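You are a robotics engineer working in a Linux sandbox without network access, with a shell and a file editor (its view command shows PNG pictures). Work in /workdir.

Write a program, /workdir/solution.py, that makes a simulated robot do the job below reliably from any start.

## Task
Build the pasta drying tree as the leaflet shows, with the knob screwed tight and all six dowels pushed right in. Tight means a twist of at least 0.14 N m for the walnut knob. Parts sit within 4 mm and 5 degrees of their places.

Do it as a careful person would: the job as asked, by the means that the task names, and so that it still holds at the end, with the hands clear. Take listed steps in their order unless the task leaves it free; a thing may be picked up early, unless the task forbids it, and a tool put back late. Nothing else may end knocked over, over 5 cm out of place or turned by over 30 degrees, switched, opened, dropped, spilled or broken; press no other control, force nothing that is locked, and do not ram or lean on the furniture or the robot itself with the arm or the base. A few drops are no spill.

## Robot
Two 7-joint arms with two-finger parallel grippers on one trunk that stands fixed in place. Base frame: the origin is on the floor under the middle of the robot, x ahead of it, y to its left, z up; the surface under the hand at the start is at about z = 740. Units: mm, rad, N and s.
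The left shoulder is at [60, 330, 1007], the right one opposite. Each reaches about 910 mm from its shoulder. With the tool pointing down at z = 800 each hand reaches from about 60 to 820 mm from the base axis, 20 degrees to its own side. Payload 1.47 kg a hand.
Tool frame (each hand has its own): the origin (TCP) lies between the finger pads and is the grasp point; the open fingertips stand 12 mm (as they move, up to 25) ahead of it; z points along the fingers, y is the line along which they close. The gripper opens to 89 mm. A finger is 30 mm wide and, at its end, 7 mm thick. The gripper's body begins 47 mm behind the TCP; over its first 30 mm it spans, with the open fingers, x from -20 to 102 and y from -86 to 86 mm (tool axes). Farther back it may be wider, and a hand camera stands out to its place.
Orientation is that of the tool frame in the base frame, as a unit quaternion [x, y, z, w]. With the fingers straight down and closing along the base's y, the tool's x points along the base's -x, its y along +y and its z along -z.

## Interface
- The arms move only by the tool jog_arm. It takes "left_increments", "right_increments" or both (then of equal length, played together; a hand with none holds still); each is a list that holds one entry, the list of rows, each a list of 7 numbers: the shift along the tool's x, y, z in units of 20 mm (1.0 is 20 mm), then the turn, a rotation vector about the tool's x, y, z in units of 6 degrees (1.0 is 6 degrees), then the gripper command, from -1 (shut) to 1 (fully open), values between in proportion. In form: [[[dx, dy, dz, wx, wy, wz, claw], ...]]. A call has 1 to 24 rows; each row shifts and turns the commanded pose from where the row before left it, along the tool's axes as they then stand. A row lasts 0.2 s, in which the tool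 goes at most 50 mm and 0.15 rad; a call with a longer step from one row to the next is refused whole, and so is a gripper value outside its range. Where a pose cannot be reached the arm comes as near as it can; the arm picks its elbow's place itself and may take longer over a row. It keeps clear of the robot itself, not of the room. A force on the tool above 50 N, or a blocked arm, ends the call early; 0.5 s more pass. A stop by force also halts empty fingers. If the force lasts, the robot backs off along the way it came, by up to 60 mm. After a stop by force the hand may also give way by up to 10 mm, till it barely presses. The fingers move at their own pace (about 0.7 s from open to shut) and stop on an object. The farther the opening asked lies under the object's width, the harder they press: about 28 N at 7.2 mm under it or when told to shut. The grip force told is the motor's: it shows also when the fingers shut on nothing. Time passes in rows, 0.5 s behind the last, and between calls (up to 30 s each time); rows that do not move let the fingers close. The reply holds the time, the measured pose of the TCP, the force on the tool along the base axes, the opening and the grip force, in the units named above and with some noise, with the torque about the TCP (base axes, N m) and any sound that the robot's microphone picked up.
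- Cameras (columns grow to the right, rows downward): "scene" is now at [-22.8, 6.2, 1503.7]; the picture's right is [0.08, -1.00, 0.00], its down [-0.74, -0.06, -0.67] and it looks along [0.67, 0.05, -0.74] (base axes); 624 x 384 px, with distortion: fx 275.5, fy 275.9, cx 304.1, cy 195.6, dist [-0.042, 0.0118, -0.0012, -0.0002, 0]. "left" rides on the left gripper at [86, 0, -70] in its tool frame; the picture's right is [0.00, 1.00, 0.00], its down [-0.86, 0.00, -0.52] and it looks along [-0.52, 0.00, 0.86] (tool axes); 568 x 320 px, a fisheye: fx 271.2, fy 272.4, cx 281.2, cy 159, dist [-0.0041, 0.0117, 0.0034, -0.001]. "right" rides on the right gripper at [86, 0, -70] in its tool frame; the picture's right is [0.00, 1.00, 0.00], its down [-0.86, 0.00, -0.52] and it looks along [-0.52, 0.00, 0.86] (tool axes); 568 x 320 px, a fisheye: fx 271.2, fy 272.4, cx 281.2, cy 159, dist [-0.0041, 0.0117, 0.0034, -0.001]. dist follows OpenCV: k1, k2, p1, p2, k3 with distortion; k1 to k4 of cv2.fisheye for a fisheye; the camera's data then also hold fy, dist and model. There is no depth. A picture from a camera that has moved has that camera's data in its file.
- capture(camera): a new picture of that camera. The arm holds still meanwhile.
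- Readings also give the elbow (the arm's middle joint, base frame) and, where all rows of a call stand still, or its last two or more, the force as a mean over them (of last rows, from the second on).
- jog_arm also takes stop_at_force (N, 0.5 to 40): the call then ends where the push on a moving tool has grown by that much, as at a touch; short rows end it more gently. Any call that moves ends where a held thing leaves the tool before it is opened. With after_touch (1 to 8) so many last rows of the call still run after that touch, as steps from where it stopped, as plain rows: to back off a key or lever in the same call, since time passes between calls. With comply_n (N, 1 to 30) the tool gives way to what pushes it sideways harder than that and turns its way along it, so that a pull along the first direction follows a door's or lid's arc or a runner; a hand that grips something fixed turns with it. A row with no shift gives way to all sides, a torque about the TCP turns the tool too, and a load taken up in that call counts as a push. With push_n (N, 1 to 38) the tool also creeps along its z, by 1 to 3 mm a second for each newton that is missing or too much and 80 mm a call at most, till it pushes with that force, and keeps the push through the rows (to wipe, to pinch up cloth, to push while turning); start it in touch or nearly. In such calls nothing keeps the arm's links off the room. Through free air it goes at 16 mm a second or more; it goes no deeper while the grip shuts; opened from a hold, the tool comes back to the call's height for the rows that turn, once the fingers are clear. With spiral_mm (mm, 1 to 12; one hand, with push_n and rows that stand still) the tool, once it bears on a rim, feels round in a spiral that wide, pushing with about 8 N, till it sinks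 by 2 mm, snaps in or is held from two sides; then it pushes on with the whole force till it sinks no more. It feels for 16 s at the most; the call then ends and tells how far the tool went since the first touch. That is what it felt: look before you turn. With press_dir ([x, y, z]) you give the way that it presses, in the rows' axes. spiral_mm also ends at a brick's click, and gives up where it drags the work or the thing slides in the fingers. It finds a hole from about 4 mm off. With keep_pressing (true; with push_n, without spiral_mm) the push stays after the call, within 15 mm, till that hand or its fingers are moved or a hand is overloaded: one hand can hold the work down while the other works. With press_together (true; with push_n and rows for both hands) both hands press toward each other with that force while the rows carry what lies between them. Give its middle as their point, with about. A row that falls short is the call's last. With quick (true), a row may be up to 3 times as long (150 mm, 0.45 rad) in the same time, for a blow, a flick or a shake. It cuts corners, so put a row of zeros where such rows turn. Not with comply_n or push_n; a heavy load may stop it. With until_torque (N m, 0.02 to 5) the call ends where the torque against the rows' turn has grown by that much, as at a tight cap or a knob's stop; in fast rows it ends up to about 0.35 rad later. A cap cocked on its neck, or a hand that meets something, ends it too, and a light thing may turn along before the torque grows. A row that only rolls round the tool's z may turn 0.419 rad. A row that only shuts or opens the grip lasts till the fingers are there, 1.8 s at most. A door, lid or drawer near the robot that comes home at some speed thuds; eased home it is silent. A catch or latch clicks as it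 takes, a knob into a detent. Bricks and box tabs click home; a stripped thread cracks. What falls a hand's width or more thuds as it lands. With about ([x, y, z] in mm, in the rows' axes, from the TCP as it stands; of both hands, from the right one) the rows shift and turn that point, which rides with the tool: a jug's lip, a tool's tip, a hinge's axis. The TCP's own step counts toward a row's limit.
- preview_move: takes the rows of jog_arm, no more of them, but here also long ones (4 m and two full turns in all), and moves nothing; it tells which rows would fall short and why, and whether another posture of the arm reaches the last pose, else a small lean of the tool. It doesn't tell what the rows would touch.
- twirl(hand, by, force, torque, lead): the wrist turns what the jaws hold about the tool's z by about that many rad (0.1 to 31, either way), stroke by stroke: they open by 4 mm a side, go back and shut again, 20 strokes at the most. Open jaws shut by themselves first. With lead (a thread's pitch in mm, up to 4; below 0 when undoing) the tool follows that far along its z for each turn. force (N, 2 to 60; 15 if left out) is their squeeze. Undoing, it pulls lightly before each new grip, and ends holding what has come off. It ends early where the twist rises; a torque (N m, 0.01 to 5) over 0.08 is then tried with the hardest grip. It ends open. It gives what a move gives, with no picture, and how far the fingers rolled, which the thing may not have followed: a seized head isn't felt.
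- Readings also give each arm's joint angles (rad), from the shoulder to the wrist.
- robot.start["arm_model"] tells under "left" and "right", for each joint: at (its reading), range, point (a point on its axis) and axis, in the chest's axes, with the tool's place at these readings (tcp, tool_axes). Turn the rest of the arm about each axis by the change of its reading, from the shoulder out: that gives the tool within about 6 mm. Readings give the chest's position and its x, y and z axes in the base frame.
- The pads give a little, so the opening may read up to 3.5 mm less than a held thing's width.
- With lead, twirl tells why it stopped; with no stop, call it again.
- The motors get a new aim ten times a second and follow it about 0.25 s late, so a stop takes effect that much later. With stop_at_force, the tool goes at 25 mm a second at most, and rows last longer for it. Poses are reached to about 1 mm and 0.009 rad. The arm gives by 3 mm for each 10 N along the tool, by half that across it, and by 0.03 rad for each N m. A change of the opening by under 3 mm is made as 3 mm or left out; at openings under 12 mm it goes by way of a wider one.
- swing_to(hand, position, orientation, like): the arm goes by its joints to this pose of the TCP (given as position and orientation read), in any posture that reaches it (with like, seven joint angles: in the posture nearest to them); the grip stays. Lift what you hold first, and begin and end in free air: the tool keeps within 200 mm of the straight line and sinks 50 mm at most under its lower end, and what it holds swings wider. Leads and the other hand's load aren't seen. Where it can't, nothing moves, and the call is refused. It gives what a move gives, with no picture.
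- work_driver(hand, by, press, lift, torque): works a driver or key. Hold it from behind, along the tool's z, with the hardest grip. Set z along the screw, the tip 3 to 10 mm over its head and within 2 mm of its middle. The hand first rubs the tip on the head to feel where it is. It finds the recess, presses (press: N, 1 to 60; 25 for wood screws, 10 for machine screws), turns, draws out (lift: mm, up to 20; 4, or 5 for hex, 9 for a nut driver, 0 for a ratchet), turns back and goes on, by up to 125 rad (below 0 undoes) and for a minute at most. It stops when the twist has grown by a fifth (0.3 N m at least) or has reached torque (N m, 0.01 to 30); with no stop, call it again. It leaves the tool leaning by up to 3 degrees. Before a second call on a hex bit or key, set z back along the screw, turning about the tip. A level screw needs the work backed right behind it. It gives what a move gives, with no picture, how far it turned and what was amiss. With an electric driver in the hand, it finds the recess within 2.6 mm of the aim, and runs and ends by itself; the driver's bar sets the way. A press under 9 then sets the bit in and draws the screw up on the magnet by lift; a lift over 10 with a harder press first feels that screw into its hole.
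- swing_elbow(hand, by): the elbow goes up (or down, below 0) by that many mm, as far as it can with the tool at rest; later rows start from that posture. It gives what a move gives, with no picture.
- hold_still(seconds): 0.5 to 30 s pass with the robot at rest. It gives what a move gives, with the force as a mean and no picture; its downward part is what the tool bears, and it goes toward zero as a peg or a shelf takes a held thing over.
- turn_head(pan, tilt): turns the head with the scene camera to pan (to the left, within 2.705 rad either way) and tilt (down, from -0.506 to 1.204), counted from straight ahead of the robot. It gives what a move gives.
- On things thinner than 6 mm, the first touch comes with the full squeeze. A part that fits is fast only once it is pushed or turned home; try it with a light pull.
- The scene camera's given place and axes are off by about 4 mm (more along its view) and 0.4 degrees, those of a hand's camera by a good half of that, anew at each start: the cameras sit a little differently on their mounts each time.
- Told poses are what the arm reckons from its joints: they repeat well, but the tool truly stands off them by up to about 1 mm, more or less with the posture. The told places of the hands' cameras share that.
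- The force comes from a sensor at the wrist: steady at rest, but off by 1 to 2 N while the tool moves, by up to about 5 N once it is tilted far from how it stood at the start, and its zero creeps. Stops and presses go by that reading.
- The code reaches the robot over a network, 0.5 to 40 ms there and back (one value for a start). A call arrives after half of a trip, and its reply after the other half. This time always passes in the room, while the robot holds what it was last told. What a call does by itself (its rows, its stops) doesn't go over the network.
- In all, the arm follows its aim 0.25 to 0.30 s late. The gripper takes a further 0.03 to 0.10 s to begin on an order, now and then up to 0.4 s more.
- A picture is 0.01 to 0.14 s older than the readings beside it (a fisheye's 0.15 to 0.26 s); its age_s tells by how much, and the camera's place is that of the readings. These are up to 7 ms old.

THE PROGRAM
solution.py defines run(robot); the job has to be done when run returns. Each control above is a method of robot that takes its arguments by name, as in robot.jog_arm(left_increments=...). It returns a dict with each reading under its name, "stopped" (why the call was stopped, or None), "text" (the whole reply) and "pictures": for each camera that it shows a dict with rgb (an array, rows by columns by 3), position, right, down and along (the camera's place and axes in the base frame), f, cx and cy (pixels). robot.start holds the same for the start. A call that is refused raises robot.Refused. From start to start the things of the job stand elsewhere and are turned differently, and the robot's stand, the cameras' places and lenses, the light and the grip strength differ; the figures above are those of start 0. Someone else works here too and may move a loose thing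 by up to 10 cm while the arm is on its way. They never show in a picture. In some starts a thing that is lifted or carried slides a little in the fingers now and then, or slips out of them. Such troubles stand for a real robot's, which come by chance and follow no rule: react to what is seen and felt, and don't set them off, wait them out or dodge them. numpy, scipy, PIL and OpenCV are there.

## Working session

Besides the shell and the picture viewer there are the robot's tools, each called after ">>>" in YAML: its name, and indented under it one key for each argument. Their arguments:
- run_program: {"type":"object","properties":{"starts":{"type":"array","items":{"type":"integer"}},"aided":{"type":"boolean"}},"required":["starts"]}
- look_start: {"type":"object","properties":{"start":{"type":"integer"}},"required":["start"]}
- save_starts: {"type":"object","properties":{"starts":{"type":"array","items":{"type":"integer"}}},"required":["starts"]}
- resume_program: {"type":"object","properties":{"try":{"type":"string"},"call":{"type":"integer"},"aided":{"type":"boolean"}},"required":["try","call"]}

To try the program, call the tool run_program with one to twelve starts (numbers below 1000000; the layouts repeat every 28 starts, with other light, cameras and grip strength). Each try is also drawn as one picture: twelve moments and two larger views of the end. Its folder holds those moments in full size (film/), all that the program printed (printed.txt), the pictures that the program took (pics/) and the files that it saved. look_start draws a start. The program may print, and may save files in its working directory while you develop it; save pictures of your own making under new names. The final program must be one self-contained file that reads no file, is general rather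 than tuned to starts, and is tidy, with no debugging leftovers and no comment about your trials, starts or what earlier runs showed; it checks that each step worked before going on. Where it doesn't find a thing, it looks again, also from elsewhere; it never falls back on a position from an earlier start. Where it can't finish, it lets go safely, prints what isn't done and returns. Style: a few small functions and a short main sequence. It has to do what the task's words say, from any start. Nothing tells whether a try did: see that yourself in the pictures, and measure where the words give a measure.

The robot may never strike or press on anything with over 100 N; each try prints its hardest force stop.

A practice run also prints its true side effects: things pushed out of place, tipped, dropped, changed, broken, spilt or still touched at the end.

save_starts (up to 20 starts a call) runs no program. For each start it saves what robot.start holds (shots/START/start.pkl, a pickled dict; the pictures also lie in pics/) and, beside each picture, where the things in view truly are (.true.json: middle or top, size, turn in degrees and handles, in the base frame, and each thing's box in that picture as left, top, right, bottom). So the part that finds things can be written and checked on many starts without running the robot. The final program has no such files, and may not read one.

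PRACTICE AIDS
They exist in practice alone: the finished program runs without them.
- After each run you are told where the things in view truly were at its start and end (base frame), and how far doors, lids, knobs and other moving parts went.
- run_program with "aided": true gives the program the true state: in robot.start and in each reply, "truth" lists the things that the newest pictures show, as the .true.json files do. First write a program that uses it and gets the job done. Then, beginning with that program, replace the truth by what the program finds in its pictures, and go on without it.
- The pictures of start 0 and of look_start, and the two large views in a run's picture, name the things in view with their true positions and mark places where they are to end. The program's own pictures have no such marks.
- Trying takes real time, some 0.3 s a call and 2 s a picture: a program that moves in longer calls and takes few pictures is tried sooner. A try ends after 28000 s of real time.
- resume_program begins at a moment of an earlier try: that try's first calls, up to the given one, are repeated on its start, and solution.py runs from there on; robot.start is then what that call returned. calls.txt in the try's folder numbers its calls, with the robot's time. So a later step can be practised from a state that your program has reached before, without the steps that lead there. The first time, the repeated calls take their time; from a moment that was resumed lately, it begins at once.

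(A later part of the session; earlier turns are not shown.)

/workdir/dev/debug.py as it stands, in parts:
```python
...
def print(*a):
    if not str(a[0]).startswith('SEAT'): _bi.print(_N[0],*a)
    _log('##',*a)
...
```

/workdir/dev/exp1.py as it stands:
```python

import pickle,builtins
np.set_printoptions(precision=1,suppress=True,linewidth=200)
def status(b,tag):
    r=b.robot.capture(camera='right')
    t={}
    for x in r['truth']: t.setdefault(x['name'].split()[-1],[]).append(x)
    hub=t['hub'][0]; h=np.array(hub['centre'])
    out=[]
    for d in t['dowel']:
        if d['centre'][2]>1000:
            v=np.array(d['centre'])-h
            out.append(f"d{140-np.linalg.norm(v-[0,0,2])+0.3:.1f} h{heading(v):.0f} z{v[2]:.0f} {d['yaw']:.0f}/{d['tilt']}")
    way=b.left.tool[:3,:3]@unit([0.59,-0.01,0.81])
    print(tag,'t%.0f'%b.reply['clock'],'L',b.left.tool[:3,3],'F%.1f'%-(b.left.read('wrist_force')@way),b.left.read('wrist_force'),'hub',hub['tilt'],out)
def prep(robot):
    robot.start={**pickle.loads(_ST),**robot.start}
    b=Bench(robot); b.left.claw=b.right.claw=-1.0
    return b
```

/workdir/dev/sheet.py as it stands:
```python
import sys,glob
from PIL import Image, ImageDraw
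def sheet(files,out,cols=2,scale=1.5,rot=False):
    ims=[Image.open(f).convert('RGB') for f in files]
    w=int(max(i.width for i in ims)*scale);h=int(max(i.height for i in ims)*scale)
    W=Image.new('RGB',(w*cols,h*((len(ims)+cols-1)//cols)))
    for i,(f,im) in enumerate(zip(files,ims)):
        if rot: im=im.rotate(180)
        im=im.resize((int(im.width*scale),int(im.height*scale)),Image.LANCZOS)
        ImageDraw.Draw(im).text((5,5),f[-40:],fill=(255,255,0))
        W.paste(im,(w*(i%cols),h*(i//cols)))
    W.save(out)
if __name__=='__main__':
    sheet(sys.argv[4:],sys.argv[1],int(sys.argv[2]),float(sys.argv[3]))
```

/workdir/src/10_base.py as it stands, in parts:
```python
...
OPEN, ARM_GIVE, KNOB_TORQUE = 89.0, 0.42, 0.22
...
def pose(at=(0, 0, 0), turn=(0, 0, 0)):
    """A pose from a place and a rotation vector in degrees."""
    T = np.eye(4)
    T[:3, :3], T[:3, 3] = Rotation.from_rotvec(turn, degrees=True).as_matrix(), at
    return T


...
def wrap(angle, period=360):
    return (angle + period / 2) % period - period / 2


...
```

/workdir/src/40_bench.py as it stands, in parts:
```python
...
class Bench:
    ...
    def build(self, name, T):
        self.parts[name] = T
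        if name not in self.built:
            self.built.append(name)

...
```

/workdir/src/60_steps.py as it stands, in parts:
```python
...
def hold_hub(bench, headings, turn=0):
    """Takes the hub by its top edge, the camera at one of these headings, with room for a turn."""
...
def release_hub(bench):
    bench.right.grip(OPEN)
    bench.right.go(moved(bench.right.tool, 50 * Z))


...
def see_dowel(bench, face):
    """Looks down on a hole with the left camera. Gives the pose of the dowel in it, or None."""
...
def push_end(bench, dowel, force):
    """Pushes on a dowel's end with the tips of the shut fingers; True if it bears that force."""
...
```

View /tmp/a.png

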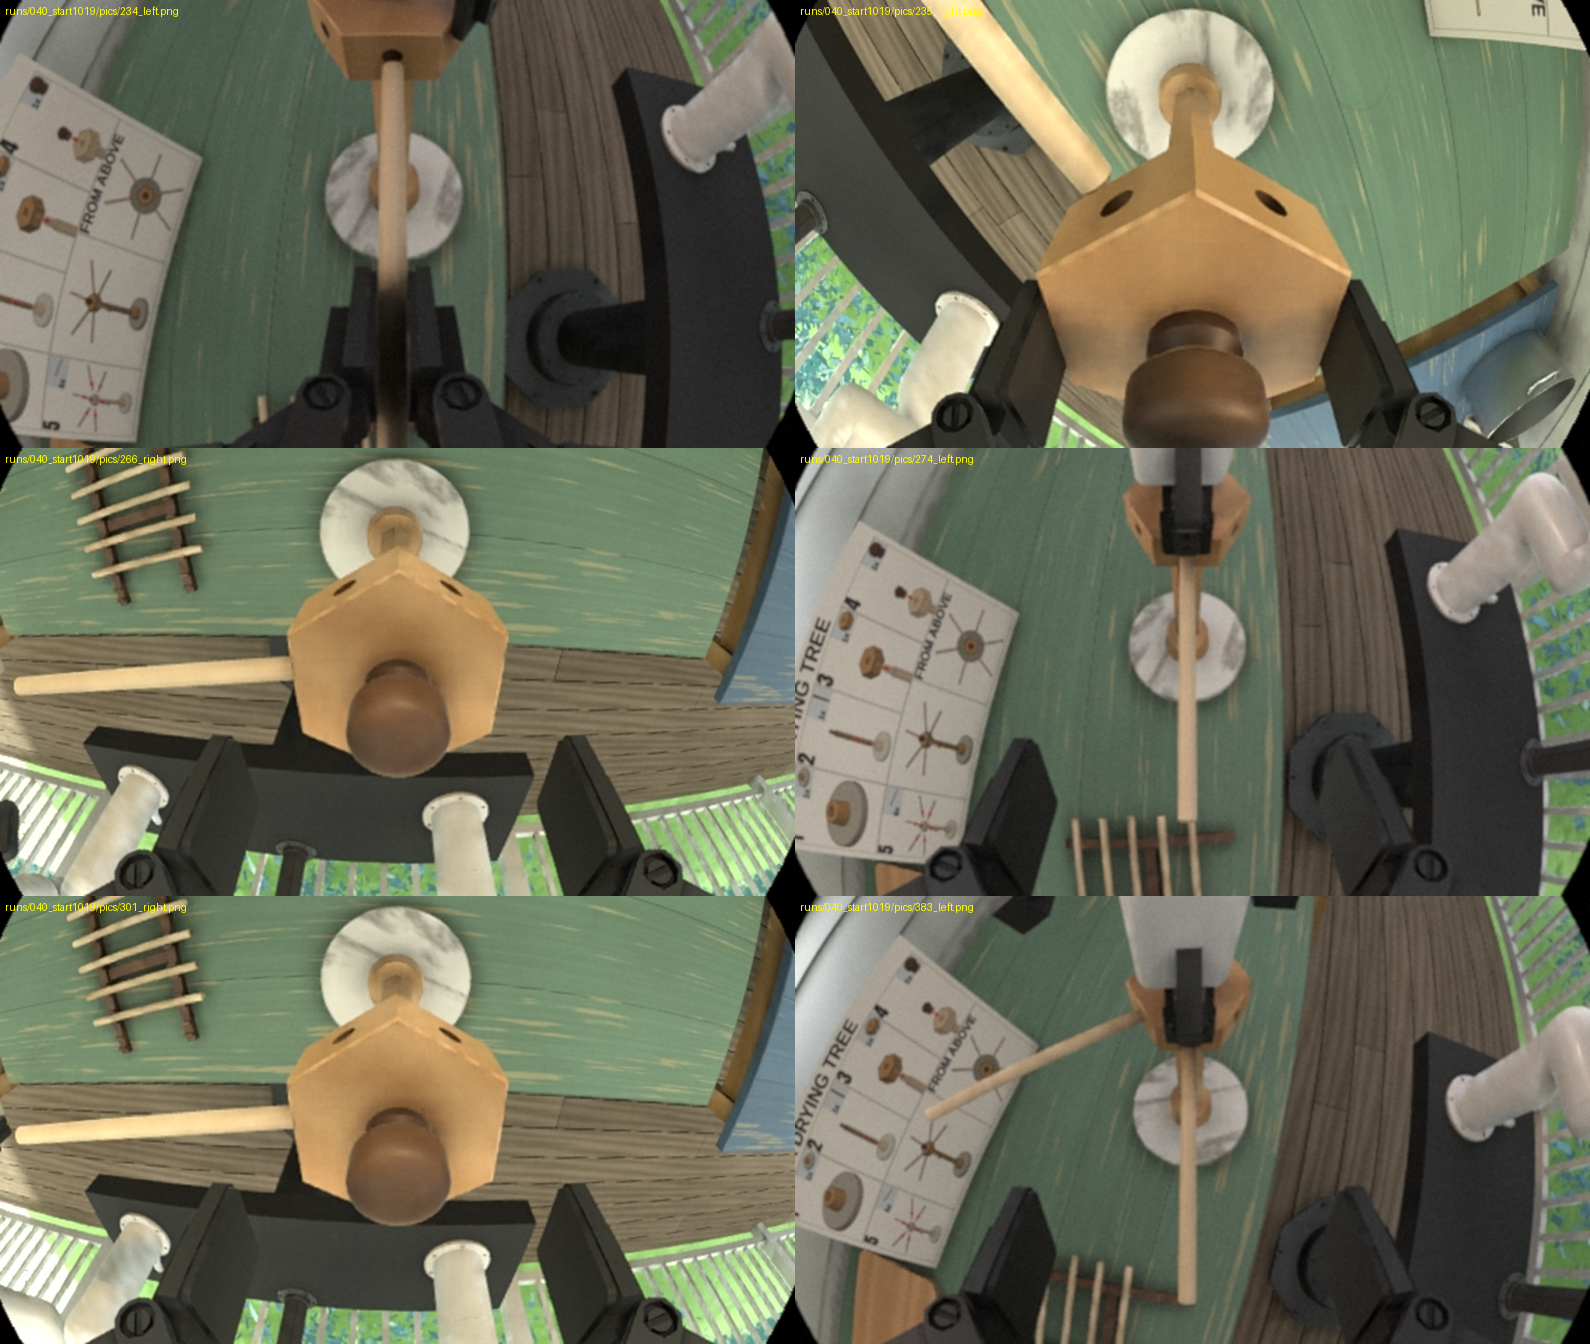

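```bash
cd /workdir && cat dev/x.sh dev/y.sh dev/ed.py dev/lg; sed -n 140,300p solution.py
```

```text
#!/bin/sh
# dev/x.sh START file
cd /workdir; cat src/*.py dev/exp1.py $2 > solution.py
python - $1 >> solution.py <<'PY'
import sys,pickle
st=pickle.load(open(f"shots/{int(sys.argv[1])%28}/start.pkl",'rb'))
print('_ST='+repr(pickle.dumps({k:st[k] for k in('arm_model','chest position')})))
PY
python -m py_compile solution.py
#!/bin/sh
# dev/y.sh file : experiment with the debug wrapper
cd /workdir; (cat src/*.py $1; echo "_RESUME=None"; cat dev/debug.py) > solution.py; python -m py_compile solution.py
def sub(f,a,b):
    f='/workdir/src/'+[x for x in __import__('os').listdir('/workdir/src') if x.startswith(f)][0]
    s=open(f).read(); assert s.count(a)==1,(f,a,s.count(a)); open(f,'w').write(s.replace(a,b))
#!/bin/sh
# dev/lg RUN [from] [to]
awk -v a=${2:-0} -v b=${3:-99999} '($1+0>=a && $1+0<=b) || $1 !~ /^[0-9]+$/' /workdir/runs/$1/log.txt | grep -v "swing_to.* w [0-9.]* *$" | grep -v "hold_still . \(grip\|travel\)" | grep -v "${SKIP:-   truth}" | cut -c1-${W:-250}

class View:
    """A picture together with the pose of the camera that took it."""

    def __init__(self, picture, camera=None):
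        self.lens = picture
        self.rgb = cv2.GaussianBlur(picture["rgb"].astype(np.float32), (0, 0), 0.6)
        self.camera = camera if camera is not None else frame(
            picture["position"], picture["along"], picture["right"])
        self.clear = np.zeros(self.rgb.shape[:2], np.uint8)
        self.clear[3:-3, 3:-3] = 1

    def project(self, points):
        x, y, z = np.moveaxis(carry(inv(self.camera), points), -1, 0)
        k = self.lens["dist"]
        if self.lens["model"] == "fisheye":
            r = np.hypot(x, y) + 1e-9
            a = np.minimum(np.arctan2(r, z), 1.6)
            scale = a * np.polyval([k[3], k[2], k[1], k[0], 1], a * a) / r
            u, v = x * scale, y * scale
        else:
            x, y = x / np.maximum(z, 1), y / np.maximum(z, 1)
            r2 = np.minimum(x * x + y * y, 3)
            scale = np.polyval([k[4], k[1], k[0], 1], r2)
            u = x * scale + 2 * k[2] * x * y + k[3] * (r2 + 2 * x * x)
            v = y * scale + 2 * k[3] * x * y + k[2] * (r2 + 2 * y * y)
        return np.stack([u * self.lens["f"] + self.lens["cx"],
                         v * self.lens["fy"] + self.lens["cy"]], -1)

    def hide(self, corners):
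        """Marks the pixels behind a convex body as hidden."""
        if carry(inv(self.camera), corners)[:, 2].max() < 0:
            return
        halfway = (corners[:, None] + corners).reshape(-1, 3) / 2
        hull = cv2.convexHull(self.project(halfway).round().astype(np.int32))
        cv2.fillConvexPoly(self.clear, hull, 0)
        cv2.polylines(self.clear, [hull], True, 0, 5)

    def edges(self, points, along, bright, channel, reach):
        """Looks across model edges for a step in colour, up to reach pixels off.

        Gives where each was found, its normal, and which are in view and which were found."""
        at = self.project(points)
        t = self.project(points + 0.1 * along) - at
        t /= np.linalg.norm(t, axis=1, keepdims=True) + 1e-12
        n = t[:, ::-1] * (1, -1)
        n *= np.sign(((self.project(points + 0.1 * bright) - at) * n).sum(1, keepdims=True))
        s = np.arange(-reach - 1, reach + 1.01, 0.25)
        line = at[:, None] + s[:, None] * n[:, None]
        colours = sum(sample(self.rgb, line + k * t[:, None]) for k in (-1, 0, 1)) / 3
        steps, s = colours[:, 6:] - colours[:, :-6], s[3:-3]
        if channel == "any":
            rise = np.linalg.norm(steps, axis=2)
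        else:
            rise = steps @ np.array(CHANNELS[channel])
        i = np.clip((rise * (1 - 0.5 * (s / reach) ** 2)).argmax(1), 2, len(s) - 3)
        a, b, c = (rise[np.arange(len(i)), i + k] for k in (-2, 0, 2))
        off = s[i] + 0.25 * np.clip((a - c) / np.minimum(a - 2 * b + c, -1e-6), -2, 2)
        found = at + off[:, None] * n
        in_view = sample(self.clear, at[None], cv2.INTER_NEAREST)[0] > 0
        in_view &= sample(self.clear, found[None], cv2.INTER_NEAREST)[0] > 0
        return found, n, in_view, in_view & (b > 6) & (np.abs(off) < reach - 0.3)


def sample(image, pixels, how=cv2.INTER_CUBIC):
    pixels = np.clip(pixels, -100, 2000).astype(np.float32)
    return cv2.remap(image, pixels[..., 0], pixels[..., 1], how)


def along_edges(corners, inside, spacing):
    """Points spread round a closed outline, with its direction and the way to its inside."""
    sides = np.roll(corners, -1, 0) - corners
    lengths = np.linalg.norm(sides, axis=1)
    ends = np.cumsum(lengths)
    s = np.arange(spacing / 2, ends[-1], spacing)
    i = np.searchsorted(ends, s)
    points = corners[i] + sides[i] * (1 - (ends[i] - s) / lengths[i])[:, None]
    return points, sides[i] / lengths[i, None], (inside - points) / 10


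def outline(name, eye, channel=None):
    """The edges of a part as seen from an eye given in the part's frame."""
    solids, usual, rims = SHAPES[name]
    centre = np.vstack(solids).mean(0)
    spacing = np.clip(np.linalg.norm(centre - eye) / 90, 1.5, 4)
    axis = np.clip(eye[2], solids[0][:, 2].min(), solids[-1][:, 2].max()) * Z
    sight = inv(frame(eye, axis - eye, (0.31, 0.42, 0.85)))

    def flat(points):
        p = carry(sight, points)
        return (1000 * p[:, :2] / np.maximum(p[:, 2:], 1e-3)).astype(np.float32)

    hulls = [cv2.convexHull(flat(s), returnPoints=False)[:, 0] for s in solids]
    for corners, hull in zip(solids, hulls):
        edge = along_edges(corners[hull], corners.mean(0), spacing)
        free = np.ones(len(edge[0]), bool)
        for other, cover in zip(solids, hulls):
            if other is not corners:
                cover = flat(other[cover])
                free &= [cv2.pointPolygonTest(cover, (float(u), float(v)), True) < -2
                         for u, v in flat(edge[0])]
        if free.any():
            yield [part[free] for part in edge], channel or usual
    for rim in rims:
        facing = unit(np.cross(rim[1] - rim[0], rim[2] - rim[1])) @ unit(eye - rim[0])
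        if facing > 0.3:
            points, along, inward = along_edges(rim, rim.mean(0), spacing * 0.6)
            yield (points, along, -inward), channel or "light"


def fit(edges_from, T, views, about, leeway, reaches):
    """Moves a model from the pose T until its edges lie on those in the views.

    leeway is how far it may shift and turn along the axes of the pose about; reaches are the search
    widths in pixels, round by round. Gives the pose and the share of its visible edges that were
    met, counted along its worst axis."""
    x, leeway, rest = np.zeros(6), np.array(leeway, float), inv(about) @ T
    model = lambda x: about @ pose(x[:3], x[3:]) @ rest
    for reach in reaches:
        now, seen, good = model(x), [], []
        for view in views:
            for (points, along, bright), channel in edges_from(carry(inv(now), view.camera[:3, 3])):
                found, normal, visible, sharp = view.edges(
                    carry(now, points), along @ now[:3, :3].T, bright @ now[:3, :3].T, channel, reach)
                seen.append((view, points[visible], found[visible], normal[visible]))
                good.extend(sharp[visible])
        if sum(good) < 12:
            return T, 0.0

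        def misses(now):
            return np.concatenate([((view.project(carry(now, points)) - found) * normal).sum(1)
                                   for view, points, found, normal in seen])

        miss = misses(now)
        slope = np.column_stack([(misses(model(x + d)) - miss) / 0.01 for d in 0.01 * np.eye(6)])
        step = np.zeros(6)
        for spread in max(reach, 3) * np.array([1, 0.5, 0.3, 0.2, 0.2, 0.2]):
            weight = np.array(good) / (1 + ((miss + slope @ step) / spread) ** 2) ** 2 / (1 + spread ** 2)
            step = -np.linalg.solve(slope.T * weight @ slope + np.diag(leeway ** -2),
                                    slope.T * weight @ miss + x / leeway ** 2)
        x = x + step
    miss = misses(model(x))
    nudges = [pose(0.1 * X), pose(0.1 * Y), pose(0.1 * Z), pose(turn=0.2 * Z)]
    pulls = np.column_stack([misses(model(x) @ nudge) - miss for nudge in nudges]) ** 2 + 1e-7
    return model(x), (np.array(good) / (1 + miss ** 4) @ pulls / pulls.sum(0)).min()


def fit_part(name, T, views, about, leeway, channel=None):
    return fit(lambda eye: outline(kind_of(name), eye, channel), T, views, about, leeway, (12, 8, 5, 3, 3, 2, 2, 2))


def finger_edges(width):
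    """The outline of the open finger pads as the hand's own camera sees it."""
    tip, y = fingertip(width), width / 2
    lines = [((15.5, y + 2.7, tip), (15.5, y + 5.2, tip), Z, 6),
             ((15.5, y + 7, tip - 1.5), (15.5, y + 7, tip - 13), Y, 8),
             ((12, y - 1.04, tip - 0.5), (-12, y - 0.76, tip - 0.5), -Y, 12),
             ((-15, y, tip - 4), (-15, y, tip - 30), -Y, 12)]
    rows = [np.array([p, unit(np.subtract(b, a)), out]) * (1, side, 1)
            for side in (1, -1) for a, b, out, n in lines for p in np.linspace(a, b, n)]
    return [(np.swapaxes(rows, 0, 1), "light")]
```

```bash
cd /workdir && sed -n 800,860p solution.py; cat runs/040_start1019/pics/274_left.json; cat dev/e10.py | head -50; grep -n "SEAT" src/*.py
```

```text
    def find(self, name, view):
        """Measures a part that rests on the table or in the tree; False if the view does not show it."""
        shape = "block" if name == "hub" and name not in self.built else name
        shape = "disc" if name == "foot" and "post" in self.built else shape
        view, before, fits = self.cleared(view, name), middle(name, self.parts[name]), []
        for guess, channel in ((guess, channel) for guess in self.guesses(name, view) for channel in (None, "any")):
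            askew = 0.006 < abs(guess[2, 2]) < 0.9999
            rise, lean = (8, 8) if askew else (1.5, 0.05)
            leeway = (15, 15, rise, lean, lean, 0.05 if shape == "disc" else 15)
            T, share = fit_part(shape, guess, [view], pose(middle(name, guess)), leeway, channel)
            if not askew:
                T[2, 3] = guess[2, 3]
            sunk = carry(T, np.vstack(SHAPES[shape][0]))[:, 2].min() < TABLE - 6
            another = name == "dowel" and apart(middle(name, T), before) > 22
            fits.append((share - 0.35 * (sunk or another) - 0.1 * (askew or channel == "any"), share, T))
            if max(score for score, _, _ in fits) > max(0.9 - 0.005 * len(fits), 0.75):
                break
        _, share, T = max(fits, key=lambda result: result[0])
        if share > 0.55:
            self.move(name, T)
        return share > 0.55

    def build(self, name, T):
        self.parts[name] = T
        if name not in self.built:
            self.built.append(name)

    def move(self, name, T):
        """Notes a part's new pose. The tree moves as a whole and stays flat on the table."""
        if name in self.built:
            before, after = (frame(at[:3, 3] * (1, 1, 0), Z, at[:3, 0]) for at in (self.parts[name], T))
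            self.parts.update({other: after @ inv(before) @ self.parts[other] for other in self.built})
        else:
            self.parts[name] = T


def middle(name, T):
    return carry(T, LENGTHS[kind_of(name)] / 2 * Z)


def resting(kind, place, angle, eye=1e6 * Z):
    """The poses in which a part may rest at a place where its pattern was seen from an eye."""
    postures, sight = POSTURES[kind], place + PATTERNS[kind][0] * Z - eye
    return [pose(place + postures[0][0] * Z + sight * (height - postures[0][0]) / sight[2], (angle + turn) * Z)
            @ pose(turn=tilt * Y) @ pose(-LENGTHS[kind] / 2 * Z, roll * Z) for height, turn, tilt, roll in postures]


# ---------------------------------------------------------------- handling parts

# For each part: the opening to come with, and the range of the opening once it is held.
OPENINGS = {"post": (50, 23, 31), "hub": (OPEN, 75, 82), "knob": (60, 28, 36), "dowel": (20, 5, 11.5)}


def fingers_low(G, width):
    """How far over the table the fingertips are at a tool pose."""
    corners = product((-15, 15), (-width / 2 - 7, width / 2 + 7), [fingertip(width)])
    return carry(G, list(corners))[:, 2].min() - TABLE


def slant(grasp):
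{"position": [556.6, 0.1, 1276.7], "right": [-0.9991, -0.0423, 0.0038], "down": [-0.0418, 0.9606, -0.2746], "along": [0.008, -0.2746, -0.9616], "f": 271.2, "cx": 281.2, "cy": 159.0, "fy": 272.4, "dist": [-0.0041, 0.0117, 0.0034, -0.001], "model": "fisheye", "age_s": 0.227}
def crowd(bench,face,d):
    hand=bench.left
    rest = bench.parts["rest"]; across = rest[:3, 1] * np.sign(rest[0, 1])
    bench.parts["dowel"] = resting("dowel", rest[:3, 3] + (40 * face - 100) * across, heading(rest[:3, 0]))[0]
    ways=approaches(bench,'dowel'); hand.open(); planned=ways['plans'][hand.travel(**ways)][1]
    bench.find('dowel',hand.look()); D=bench.parts['dowel']
    G=min((G for G, _ in grasps(bench, 'dowel')), key=lambda G: np.linalg.norm((G - planned) * (99, 99, 99, 1)))
    across=unit(np.cross(Z,D[:3,2])); across*=np.sign(across[0])
    G=moved(G,25*unit(G[:3,2]*(1,1,0))-20*across)
    hand.grip(0); hand.go(moved(G,30*Z)); hand.go(G,stop_at_force=5)
    hand.go(moved(G,(8+40-d)*across),step=1.5); hand.go(moved(hand.tool,-3*across)); hand.go(moved(hand.tool,40*Z))
    bench.parts['dowel']=moved(D,(40-d)*across)
    print('crowded',d)
    pick_up(hand,'dowel'); print('picked',hand.width)
    hover(hand,side=480); put_down(hand,480); bench.parts[f'dowel {face}']=bench.parts.pop('dowel')
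def run(robot):
    bench = Bench(robot)
    insist(bench, Bench.survey)
    for face,d in enumerate((10,13,16,19)):
        try: crowd(bench,face,d)
        except Trouble as t: print('TROUBLE',t); free_hands(bench)
src/40_bench.py:118:                print("SEAT sighting", name, round(score, 2), place, angle)
src/50_handling.py:193:        print("SEAT top", upper, lower, unit(carry(inv(side), view.camera[:3, 3])))
src/60_steps.py:6:SEATS = {"post": ("foot", SOCKET_TOP - SOCKET_DEPTH, SOCKET_DEPTH, (-70, 125, 40)),
src/60_steps.py:13:    bench, (below, height, depth, viewpoint) = hand.bench, SEATS[name]
src/60_steps.py:45:        print("SEAT", name, (inv(seat) @ hand.tool @ hand.grasp)[:3, 3], turn_of(inv(seat) @ hand.tool @ hand.grasp))
src/60_steps.py:46:        if (inv(seat) @ hand.tool @ hand.grasp)[2, 3] < SEATS[name][2] / 6:
src/60_steps.py:98:        print("SEAT knob", (inv(seat) @ hand.tool @ hand.grasp)[:3, 3])
src/60_steps.py:189:            print("SEAT", round(gone, 1), round(pushes[-1], 1), (left.read("wrist_force") - zero + pushes[-1] * way), (right.tool - steady)[:3, 3], right.width)
src/60_steps.py:226:        print("SEAT started", round(depth(), 1))
src/60_steps.py:250:    print("SEAT seen", -(inv(mouth) @ T)[2, 3].round(1), turn_of(inv(mouth) @ T), round(share, 2))
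```

```bash
cd /workdir && cat dev/exp1.py; ls -t dev/e*.py | head -3; sed -n 1,40p dev/e7.py; ls runs | tail -80 | tr '\n' ' '; C=230 dev/lt 038_start357 190 275 2>/dev/null | head -5
```

```text
import pickle,builtins
np.set_printoptions(precision=1,suppress=True,linewidth=200)
def status(b,tag):
    r=b.robot.capture(camera='right')
    t={}
    for x in r['truth']: t.setdefault(x['name'].split()[-1],[]).append(x)
    hub=t['hub'][0]; h=np.array(hub['centre'])
    out=[]
    for d in t['dowel']:
        if d['centre'][2]>1000:
            v=np.array(d['centre'])-h
            out.append(f"d{140-np.linalg.norm(v-[0,0,2])+0.3:.1f} h{heading(v):.0f} z{v[2]:.0f} {d['yaw']:.0f}/{d['tilt']}")
    way=b.left.tool[:3,:3]@unit([0.59,-0.01,0.81])
    print(tag,'t%.0f'%b.reply['clock'],'L',b.left.tool[:3,3],'F%.1f'%-(b.left.read('wrist_force')@way),b.left.read('wrist_force'),'hub',hub['tilt'],out)
def prep(robot):
    robot.start={**pickle.loads(_ST),**robot.start}
    b=Bench(robot); b.left.claw=b.right.claw=-1.0
    return b
dev/e10.py
dev/e9.py
dev/e8.py

def _DROP_PLAN(b):
    key=int(b.parts['foot'][0,3]//1000*0+np.argmin([apart(b.parts['foot'][:3,3],p) for p in ((627,-56),(598,57),(688,64),(674,-326),(827,-46),(435,24))]))
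    return [[('knob',2),('dowel',2),('dowel',0),('dowel',4)],
            [('knob',3),('knob',0),('dowel',3),('dowel',5)],
            [('post',3),('knob',6),('dowel',6),('dowel',3)],
            [('hub',3),('knob',2),('knob',2),('dowel',4)],
            [('hub',4),('dowel',7),('dowel',3)],
            [('post',4),('knob',8),('dowel',9),('dowel',4)]][key]
033_start307 033_start308 033_start309 033_start310 033_start311 034_start312 034_start313 034_start314 035_start304 035_start308 035_start311 035_start315 035_start316 035_start317 035_start318 035_start319 035_start320 035_start321 035_start322 035_start323 036_start304 036_start319 036_start324 036_start325 036_start326 036_start327 036_start328 036_start329 036_start330 036_start331 036_start333 036_start334 037_start336 037_start337 037_start338 037_start339 037_start340 037_start341 037_start342 037_start343 037_start344 037_start345 037_start346 037_start347 038_start348 038_start349 038_start350 038_start351 038_start352 038_start353 038_start354 038_start355 038_start356 038_start357 038_start358 038_start359 039_start1000 039_start1001 039_start1002 039_start1003 039_start1004 039_start1005 039_start1006 039_start1007 039_start1008 039_start1009 039_start1010 039_start1011 040_start1012 040_start1013 040_start1014 040_start1015 040_start1016 040_start1017 040_start1018 040_start1019 040_start1020 040_start1021 040_start1022 040_start1023 190 t305/3.5 jog_arm l go<slide_tree<set_knob<screw_knob  [ 557.  -187.9  835.6] F [10.9  0.8 -0.2] M [-0.29, -0.26, 0.12] w 25.6  
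191 t308/3.3 jog_arm l grip<open<slide_tree<set_knob<screw_knob  [ 557.1 -187.7  834.4] F [ 1.2  1.9 -1.5] M [-0.25, 0.02, 0.01] w 88.4  
192 t310/2.0 jog_arm l go<slide_tree<set_knob<screw_knob  [ 556.8 -105.3  861.2] F [ 1.1  1.7 -1.4] M [-0.22, 0.02, 0.04] w 88.4  
193    truth left foot [558, -190, 772] 56/0; post [558, -190, 922] -4/0; hub [558, -190, 1052] 56/0; knob [560, -469, 789] 80/0
193    FIT 83 disc find<slide_tree<set_knob<screw_knob share 0.95 mid [ 558.1 -189.9  771.6] moved [ 8.1  0.1 -0.4] [ 0. -0.  0.]
```

```bash
cd /workdir && cat > dev/e11.py <<'E'
def fromtruth(b):
    r=b.robot.capture(camera='right'); t={}
    for x in r['truth']: t.setdefault(x['name'].split()[-1],[]).append(x)
    print(t['hub'],[d for d in t['dowel'] if d['centre'][2]>1000])
    h=np.array(t['hub'][0]['centre']); yaw=100+wrap(t['hub'][0]['yaw']-100,60)
    for n,z in(('foot',740),('post',764),('hub',1034),('knob',1070)): b.build(n,pose((h[0],h[1],z),yaw*Z))
    b.table,b.size=pose((700,0,740)),np.array([400,700]); b.leaflet=pose((850,0,740))
def run(robot):
    b=prep(robot); b.right.claw=1.0; b.left.claw=2*b.left.width/OPEN-1
    fromtruth(b); status(b,'begin')
    hold_hub(b,(90,-90)); status(b,'held')
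    for force in (38,38,42,44):
        d=see_dowel(b,0)
        print('firm',push_end(b,d,force)); status(b,'pushed %d'%force)
    release_hub(b); status(b,'released')
E
dev/x.sh 1019 dev/e11.py
```

```text
(no output)
```

>>> resume_program:
  try: "040_start1019"
  call: 229
  aided: true

```text
start 1019: the program ran to its end; ended at 643 s after 138 calls; force stops 0; side effects: none; picture: runs/041_start1019/film.png
truly, at the start (base frame, mm): marble foot middle [682.0, -94.0, 772.0], turned 9.0 degrees; beech post middle [549.0, -405.0, 753.0], turned 98.0 degrees; six-sided hub middle [685.0, -339.0, 758.0], turned 51.0 degrees; birch dowel middle [499.0, 142.0, 757.0], turned 7.0 degrees; birch dowel middle [538.0, 147.0, 757.0], turned 7.0 degrees; birch dowel middle [578.0, 152.0, 757.0], turned 7.0 degrees; birch dowel middle [619.0, 157.0, 757.0], turned -173.0 degrees; birch dowel middle [657.0, 161.0, 757.0], turned 7.0 degrees; birch dowel middle [697.0, 166.0, 757.0], turned 7.0 degrees; walnut knob middle [708.0, -475.0, 758.0], turned -35.0 degrees; dowel rest middle [599.0, 154.0, 748.0], turned -83.0 degrees
truly, at the end (base frame, mm): marble foot middle [565.0, -190.0, 772.0], turned -30.0 degrees; beech post middle [565.0, -190.0, 922.0], turned -149.0 degrees; six-sided hub middle [565.0, -190.0, 1052.0], turned 93.0 degrees; birch dowel middle [559.0, -77.0, 1062.0], turned 31.0 degrees; birch dowel middle [538.0, 147.0, 757.0], turned 7.0 degrees; birch dowel middle [578.0, 152.0, 757.0], turned 7.0 degrees; birch dowel middle [619.0, 157.0, 757.0], turned -173.0 degrees; birch dowel middle [657.0, 161.0, 757.0], turned 7.0 degrees; birch dowel middle [697.0, 166.0, 757.0], turned 7.0 degrees; walnut knob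 middle [565.0, -190.0, 1088.0], turned -30.0 degrees; dowel rest middle [599.0, 154.0, 748.0], turned -83.0 degrees
 [ 0.1  0.6 -0.2] 79.9
firm True
pushed 38 t573 L [ 551.7   82.9 1079.2] F-0.7 [ 0.  -0.7  0.2] hub 0 ['d26.9 h93 z9 31/96']
SEAT seen 8.7 [-0.9  2.8 -0. ] 0.81
SEAT 0.0 0.0 [0. 0. 0.] [0. 0. 0.] 79.9
SEAT 3.5 -0.1 [ 0.2  0.  -0.2] [-0.2  2.3  0.1] 79.9
SEAT 6.6 -0.6 [ 0.1 -0.   0.3] [0.1 1.9 0.1] 79.9
SEAT 9.5 -0.1 [0.5 0.  0.1] [-0.4  2.7  0.1] 79.9
SEAT 13.1 -0.3 [ 0.2 -0.   0.2] [-0.2  2.4  0.3] 79.9
SEAT 17.0 0.1 [-0.1 -0.1  0.5] [-0.1  3.   0.4] 79.9
SEAT 20.1 -0.2 [ 0.2  0.  -0.3] [-0.1  3.   0.4] 79.9
SEAT 21.3 4.1 [-0.9 -0.1  1. ] [0.2 2.4 0.1] 79.9
SEAT 22.1 8.5 [-0.2 -0.2  2.3] [0.4 1.9 0. ] 79.9
SEAT 22.9 12.5 [-0.5 -0.3  2.6] [-0.2  1.  -0.9] 79.9
SEAT 23.7 16.7 [ 0.  -0.1  1.4] [ 0.   0.5 -0.7] 79.9
SEAT 24.4 21.3 [ 0.6 -0.1  1.3] [ 0.7 -0.1  0.1] 79.9
SEAT 24.1 26.3 [ 0.9 -0.1  1.5] [0.5 0.4 0.5] 79.9
SEAT 24.8 31.3 [1.7 0.  1. ] [ 0.6 -0.3  0.1] 79.9
SEAT 25.0 36.2 [2.1 0.  0.8] [ 0.4 -0.3  0.1] 79.9
SEAT 24.7 40.1 [1.8 0.1 0.1] [ 0.5 -0.2  0.1] 79.9
SEAT 24.7 40.1 [1.8 0.1 0.1] [ 0.5 -0.2  0.1] 79.9
SEAT 24.4 27.8 [ 0.6  0.  -0. ] [-1.1 -0.2  0.2] 79.9
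SEAT 23.4 16.2 [ 0.4 -0.1  1.6] [-0.7  0.6 -0.5] 79.9
SEAT 23.1 5.5 [-0.2 -0.1  1.4] [-0.9  0.7 -0.6] 79.9
SEAT 22.7 2.7 [-0.2 -0.1  1.3] [-0.8  0.5  1. ] 79.9
SEAT 22.2 -0.2 [ 0.6  0.  -0.1] [-0.3  0.4  0.9] 79.9
firm True
pushed 42 t608 L [ 552.3   95.7 1076. ] F-0.7 [ 0.3 -0.7  0.2] hub 1 ['d25.9 h93 z9 30/96']
SEAT seen 27.3 [-0.9  1.8 -0. ] 0.86
SEAT 0.0 0.0 [0. 0. 0.] [0. 0. 0.] 79.9
SEAT 2.9 0.2 [-0.1 -0.  -0. ] [0.2 2.6 0.1] 79.9
SEAT 4.1 5.7 [-0.4  0.1 -0.8] [0.1 1.9 0.1] 79.9
SEAT 5.0 8.6 [ 0.2  0.  -0. ] [ 0.   0.7 -0.2] 79.9
SEAT 5.9 12.5 [ 0.5  0.  -0. ] [ 0.4  0.2 -0.7] 79.9
SEAT 6.1 17.1 [ 0.4  0.  -0.2] [ 0.5 -0.3  0.9] 79.9
SEAT 6.4 21.7 [0.6 0.  0.2] [ 0.5 -0.4 -0.7] 79.9
SEAT 6.7 27.4 [ 1.3  0.1 -0.6] [ 0.8 -0.5  0.7] 79.9
SEAT 6.8 31.8 [ 0.6  0.1 -0.7] [ 0.1 -0.6 -0.7] 79.9
SEAT 7.0 37.5 [ 0.7  0.1 -0.4] [ 0.2 -0.9 -0.3] 79.9
SEAT 6.7 42.3 [ 0.7  0.1 -0.8] [ 1.2 -0.3  0.7] 79.9
SEAT 6.7 42.3 [ 0.7  0.1 -0.8] [ 1.2 -0.3  0.7] 79.9
SEAT 6.3 30.6 [ 0.2  0.1 -1.1] [-1.1 -0.2 -0.9] 79.9
SEAT 5.5 17.6 [ 0.4 -0.   0.4] [-1.5  0.3 -0.8] 79.9
SEAT 5.1 6.4 [-0.2 -0.   0.3] [-0.9  0.8 -0.6] 79.9
SEAT 4.3 3.5 [-0.8 -0.2  1.5] [0.1 1.3 1.2] 79.9
SEAT 4.7 0.3 [-0.4  0.  -0.4] [0.1 0.  1.1] 79.9
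firm True
pushed 44 t639 L [ 553.    77.2 1078. ] F-1.1 [ 0.5 -1.1  0.3] hub 0 ['d27.0 h93 z9 30/96']
released t643 L [ 552.9   77.1 1078. ] F-1.1 [ 0.6 -1.1  0.3] hub 0 ['d26.9 h93 z10 31/96']
```

```bash
cd /workdir && grep -v "^SEAT -\?[0-9]" runs/041_start1019/printed.txt | cut -c1-700; sed -n 1,30p runs/041_start1019/printed.txt | grep "^SEAT"; P=runs/040_start1019/pics; python dev/sheet.py /tmp/a.png 3 0.95 $P/301_right.png $P/316_right.png $P/375_right.png $P/412_right.png $P/427_right.png $P/486_right.png $P/556_right.png $P/572_right.png $P/625_right.png $P/664_right.png $P/679_right.png $P/735_right.png $P/769_right.png $P/784_right.png $P/839_right.png
```

```text
[{'name': 'six-sided hub', 'centre': [565.0, -190.0, 1052.0], 'size': [80.0, 92.0, 36.0], 'yaw': 92.0, 'tilt': 0, 'foot_top_z': [1034.0, 1070.0]}] [{'name': 'birch dowel', 'centre': [559.0, -77.0, 1062.0], 'size': [10.0, 10.0, 200.0], 'yaw': 33.0, 'tilt': 96, 'foot_top_z': [1045.0, 1078.0]}]
begin t500 L [ 552.9  -12.6 1157.7] F-0.8 [ 0.4 -0.8  0.4] hub 0 ['d26.9 h93 z10 33/96']
held t509 L [ 553.   -12.5 1157.7] F-0.5 [ 0.4 -0.6  0.5] hub 1 ['d26.0 h93 z9 30/96']
SEAT seen 20.7 [-0.8  2.   0. ] 0.84
firm True
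pushed 38 t539 L [ 553.1   83.4 1077.4] F-0.5 [ 0.5 -0.6  0. ] hub 1 ['d26.9 h93 z10 32/96']
SEAT seen 21.1 [-1.1  1.8  0. ] 0.88
firm True
pushed 38 t573 L [ 551.7   82.9 1079.2] F-0.7 [ 0.  -0.7  0.2] hub 0 ['d26.9 h93 z9 31/96']
SEAT seen 8.7 [-0.9  2.8 -0. ] 0.81
firm True
pushed 42 t608 L [ 552.3   95.7 1076. ] F-0.7 [ 0.3 -0.7  0.2] hub 1 ['d25.9 h93 z9 30/96']
SEAT seen 27.3 [-0.9  1.8 -0. ] 0.86
firm True
pushed 44 t639 L [ 553.    77.2 1078. ] F-1.1 [ 0.5 -1.1  0.3] hub 0 ['d27.0 h93 z9 30/96']
released t643 L [ 552.9   77.1 1078. ] F-1.1 [ 0.6 -1.1  0.3] hub 0 ['d26.9 h93 z10 31/96']
SEAT seen 20.7 [-0.8  2.   0. ] 0.84
SEAT 0.0 0.0 [0. 0. 0.] [0. 0. 0.] 79.9
SEAT 3.8 -0.4 [-0.2 -0.  -0.1] [-0.5  3.   0.4] 79.9
SEAT 7.0 0.4 [-0.4 -0.  -0.1] [-0.5  3.   0.4] 79.9
SEAT 10.5 1.8 [-0.2 -0.   0.3] [-0.4  2.9  0.4] 79.9
SEAT 11.6 4.1 [ 0.1 -0.1  1.4] [0.1 1.8 0.1] 79.9
SEAT 13.3 8.5 [-0.2 -0.3  2.7] [0.6 0.2 0.1] 79.9
SEAT 13.4 13.3 [ 0.  -0.2  2.2] [0.8 0.4 0.1] 79.9
SEAT 13.8 17.5 [-0.4 -0.3  2.9] [-0.2  0.1 -0.2] 79.9
SEAT 14.0 22.6 [-0.5 -0.4  3.5] [0.3 0.1 0. ] 79.9
SEAT 14.2 27.5 [-0.6 -0.4  3. ] [0.4 0.  0. ] 79.9
SEAT 14.3 32.5 [ 0.4 -0.4  3.8] [0.3 0.  0. ] 79.9
SEAT 14.0 35.6 [ 0.5 -0.5  4.6] [0.8 0.2 0.2] 79.9
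SEAT 14.1 38.1 [ 1.3 -0.4  4.8] [0.3 0.1 0.2] 79.9
SEAT 14.1 38.1 [ 1.3 -0.4  4.8] [0.3 0.1 0.2] 79.9
SEAT 13.5 25.8 [ 1.3 -0.4  4.9] [-1.4  0.4  0.4] 79.9
SEAT 13.0 11.9 [ 1.1 -0.4  4.9] [-0.9  1.1  0.4] 79.9
SEAT 14.0 3.6 [-0.  -0.2  1.9] [-0.5 -0.9  0.4] 79.9
SEAT 13.0 2.3 [-0.4  0.  -0.4] [-0.1  0.1  0.3] 79.9
SEAT 13.0 0.6 [-0.4  0.  -0.6] [0.1 0.3 0.3] 79.9
SEAT seen 21.1 [-1.1  1.8  0. ] 0.88
SEAT 0.0 0.0 [0. 0. 0.] [0. 0. 0.] 79.9
SEAT 2.9 -0.1 [ 0.1 -0.   0.1] [0.3 1.9 0. ] 79.9
SEAT 6.3 -0.2 [-0.1  0.  -0.4] [0.  2.7 0. ] 79.9
SEAT 9.4 2.1 [-0.2 -0.1  0.5] [-0.1  2.4  0. ] 79.9
```

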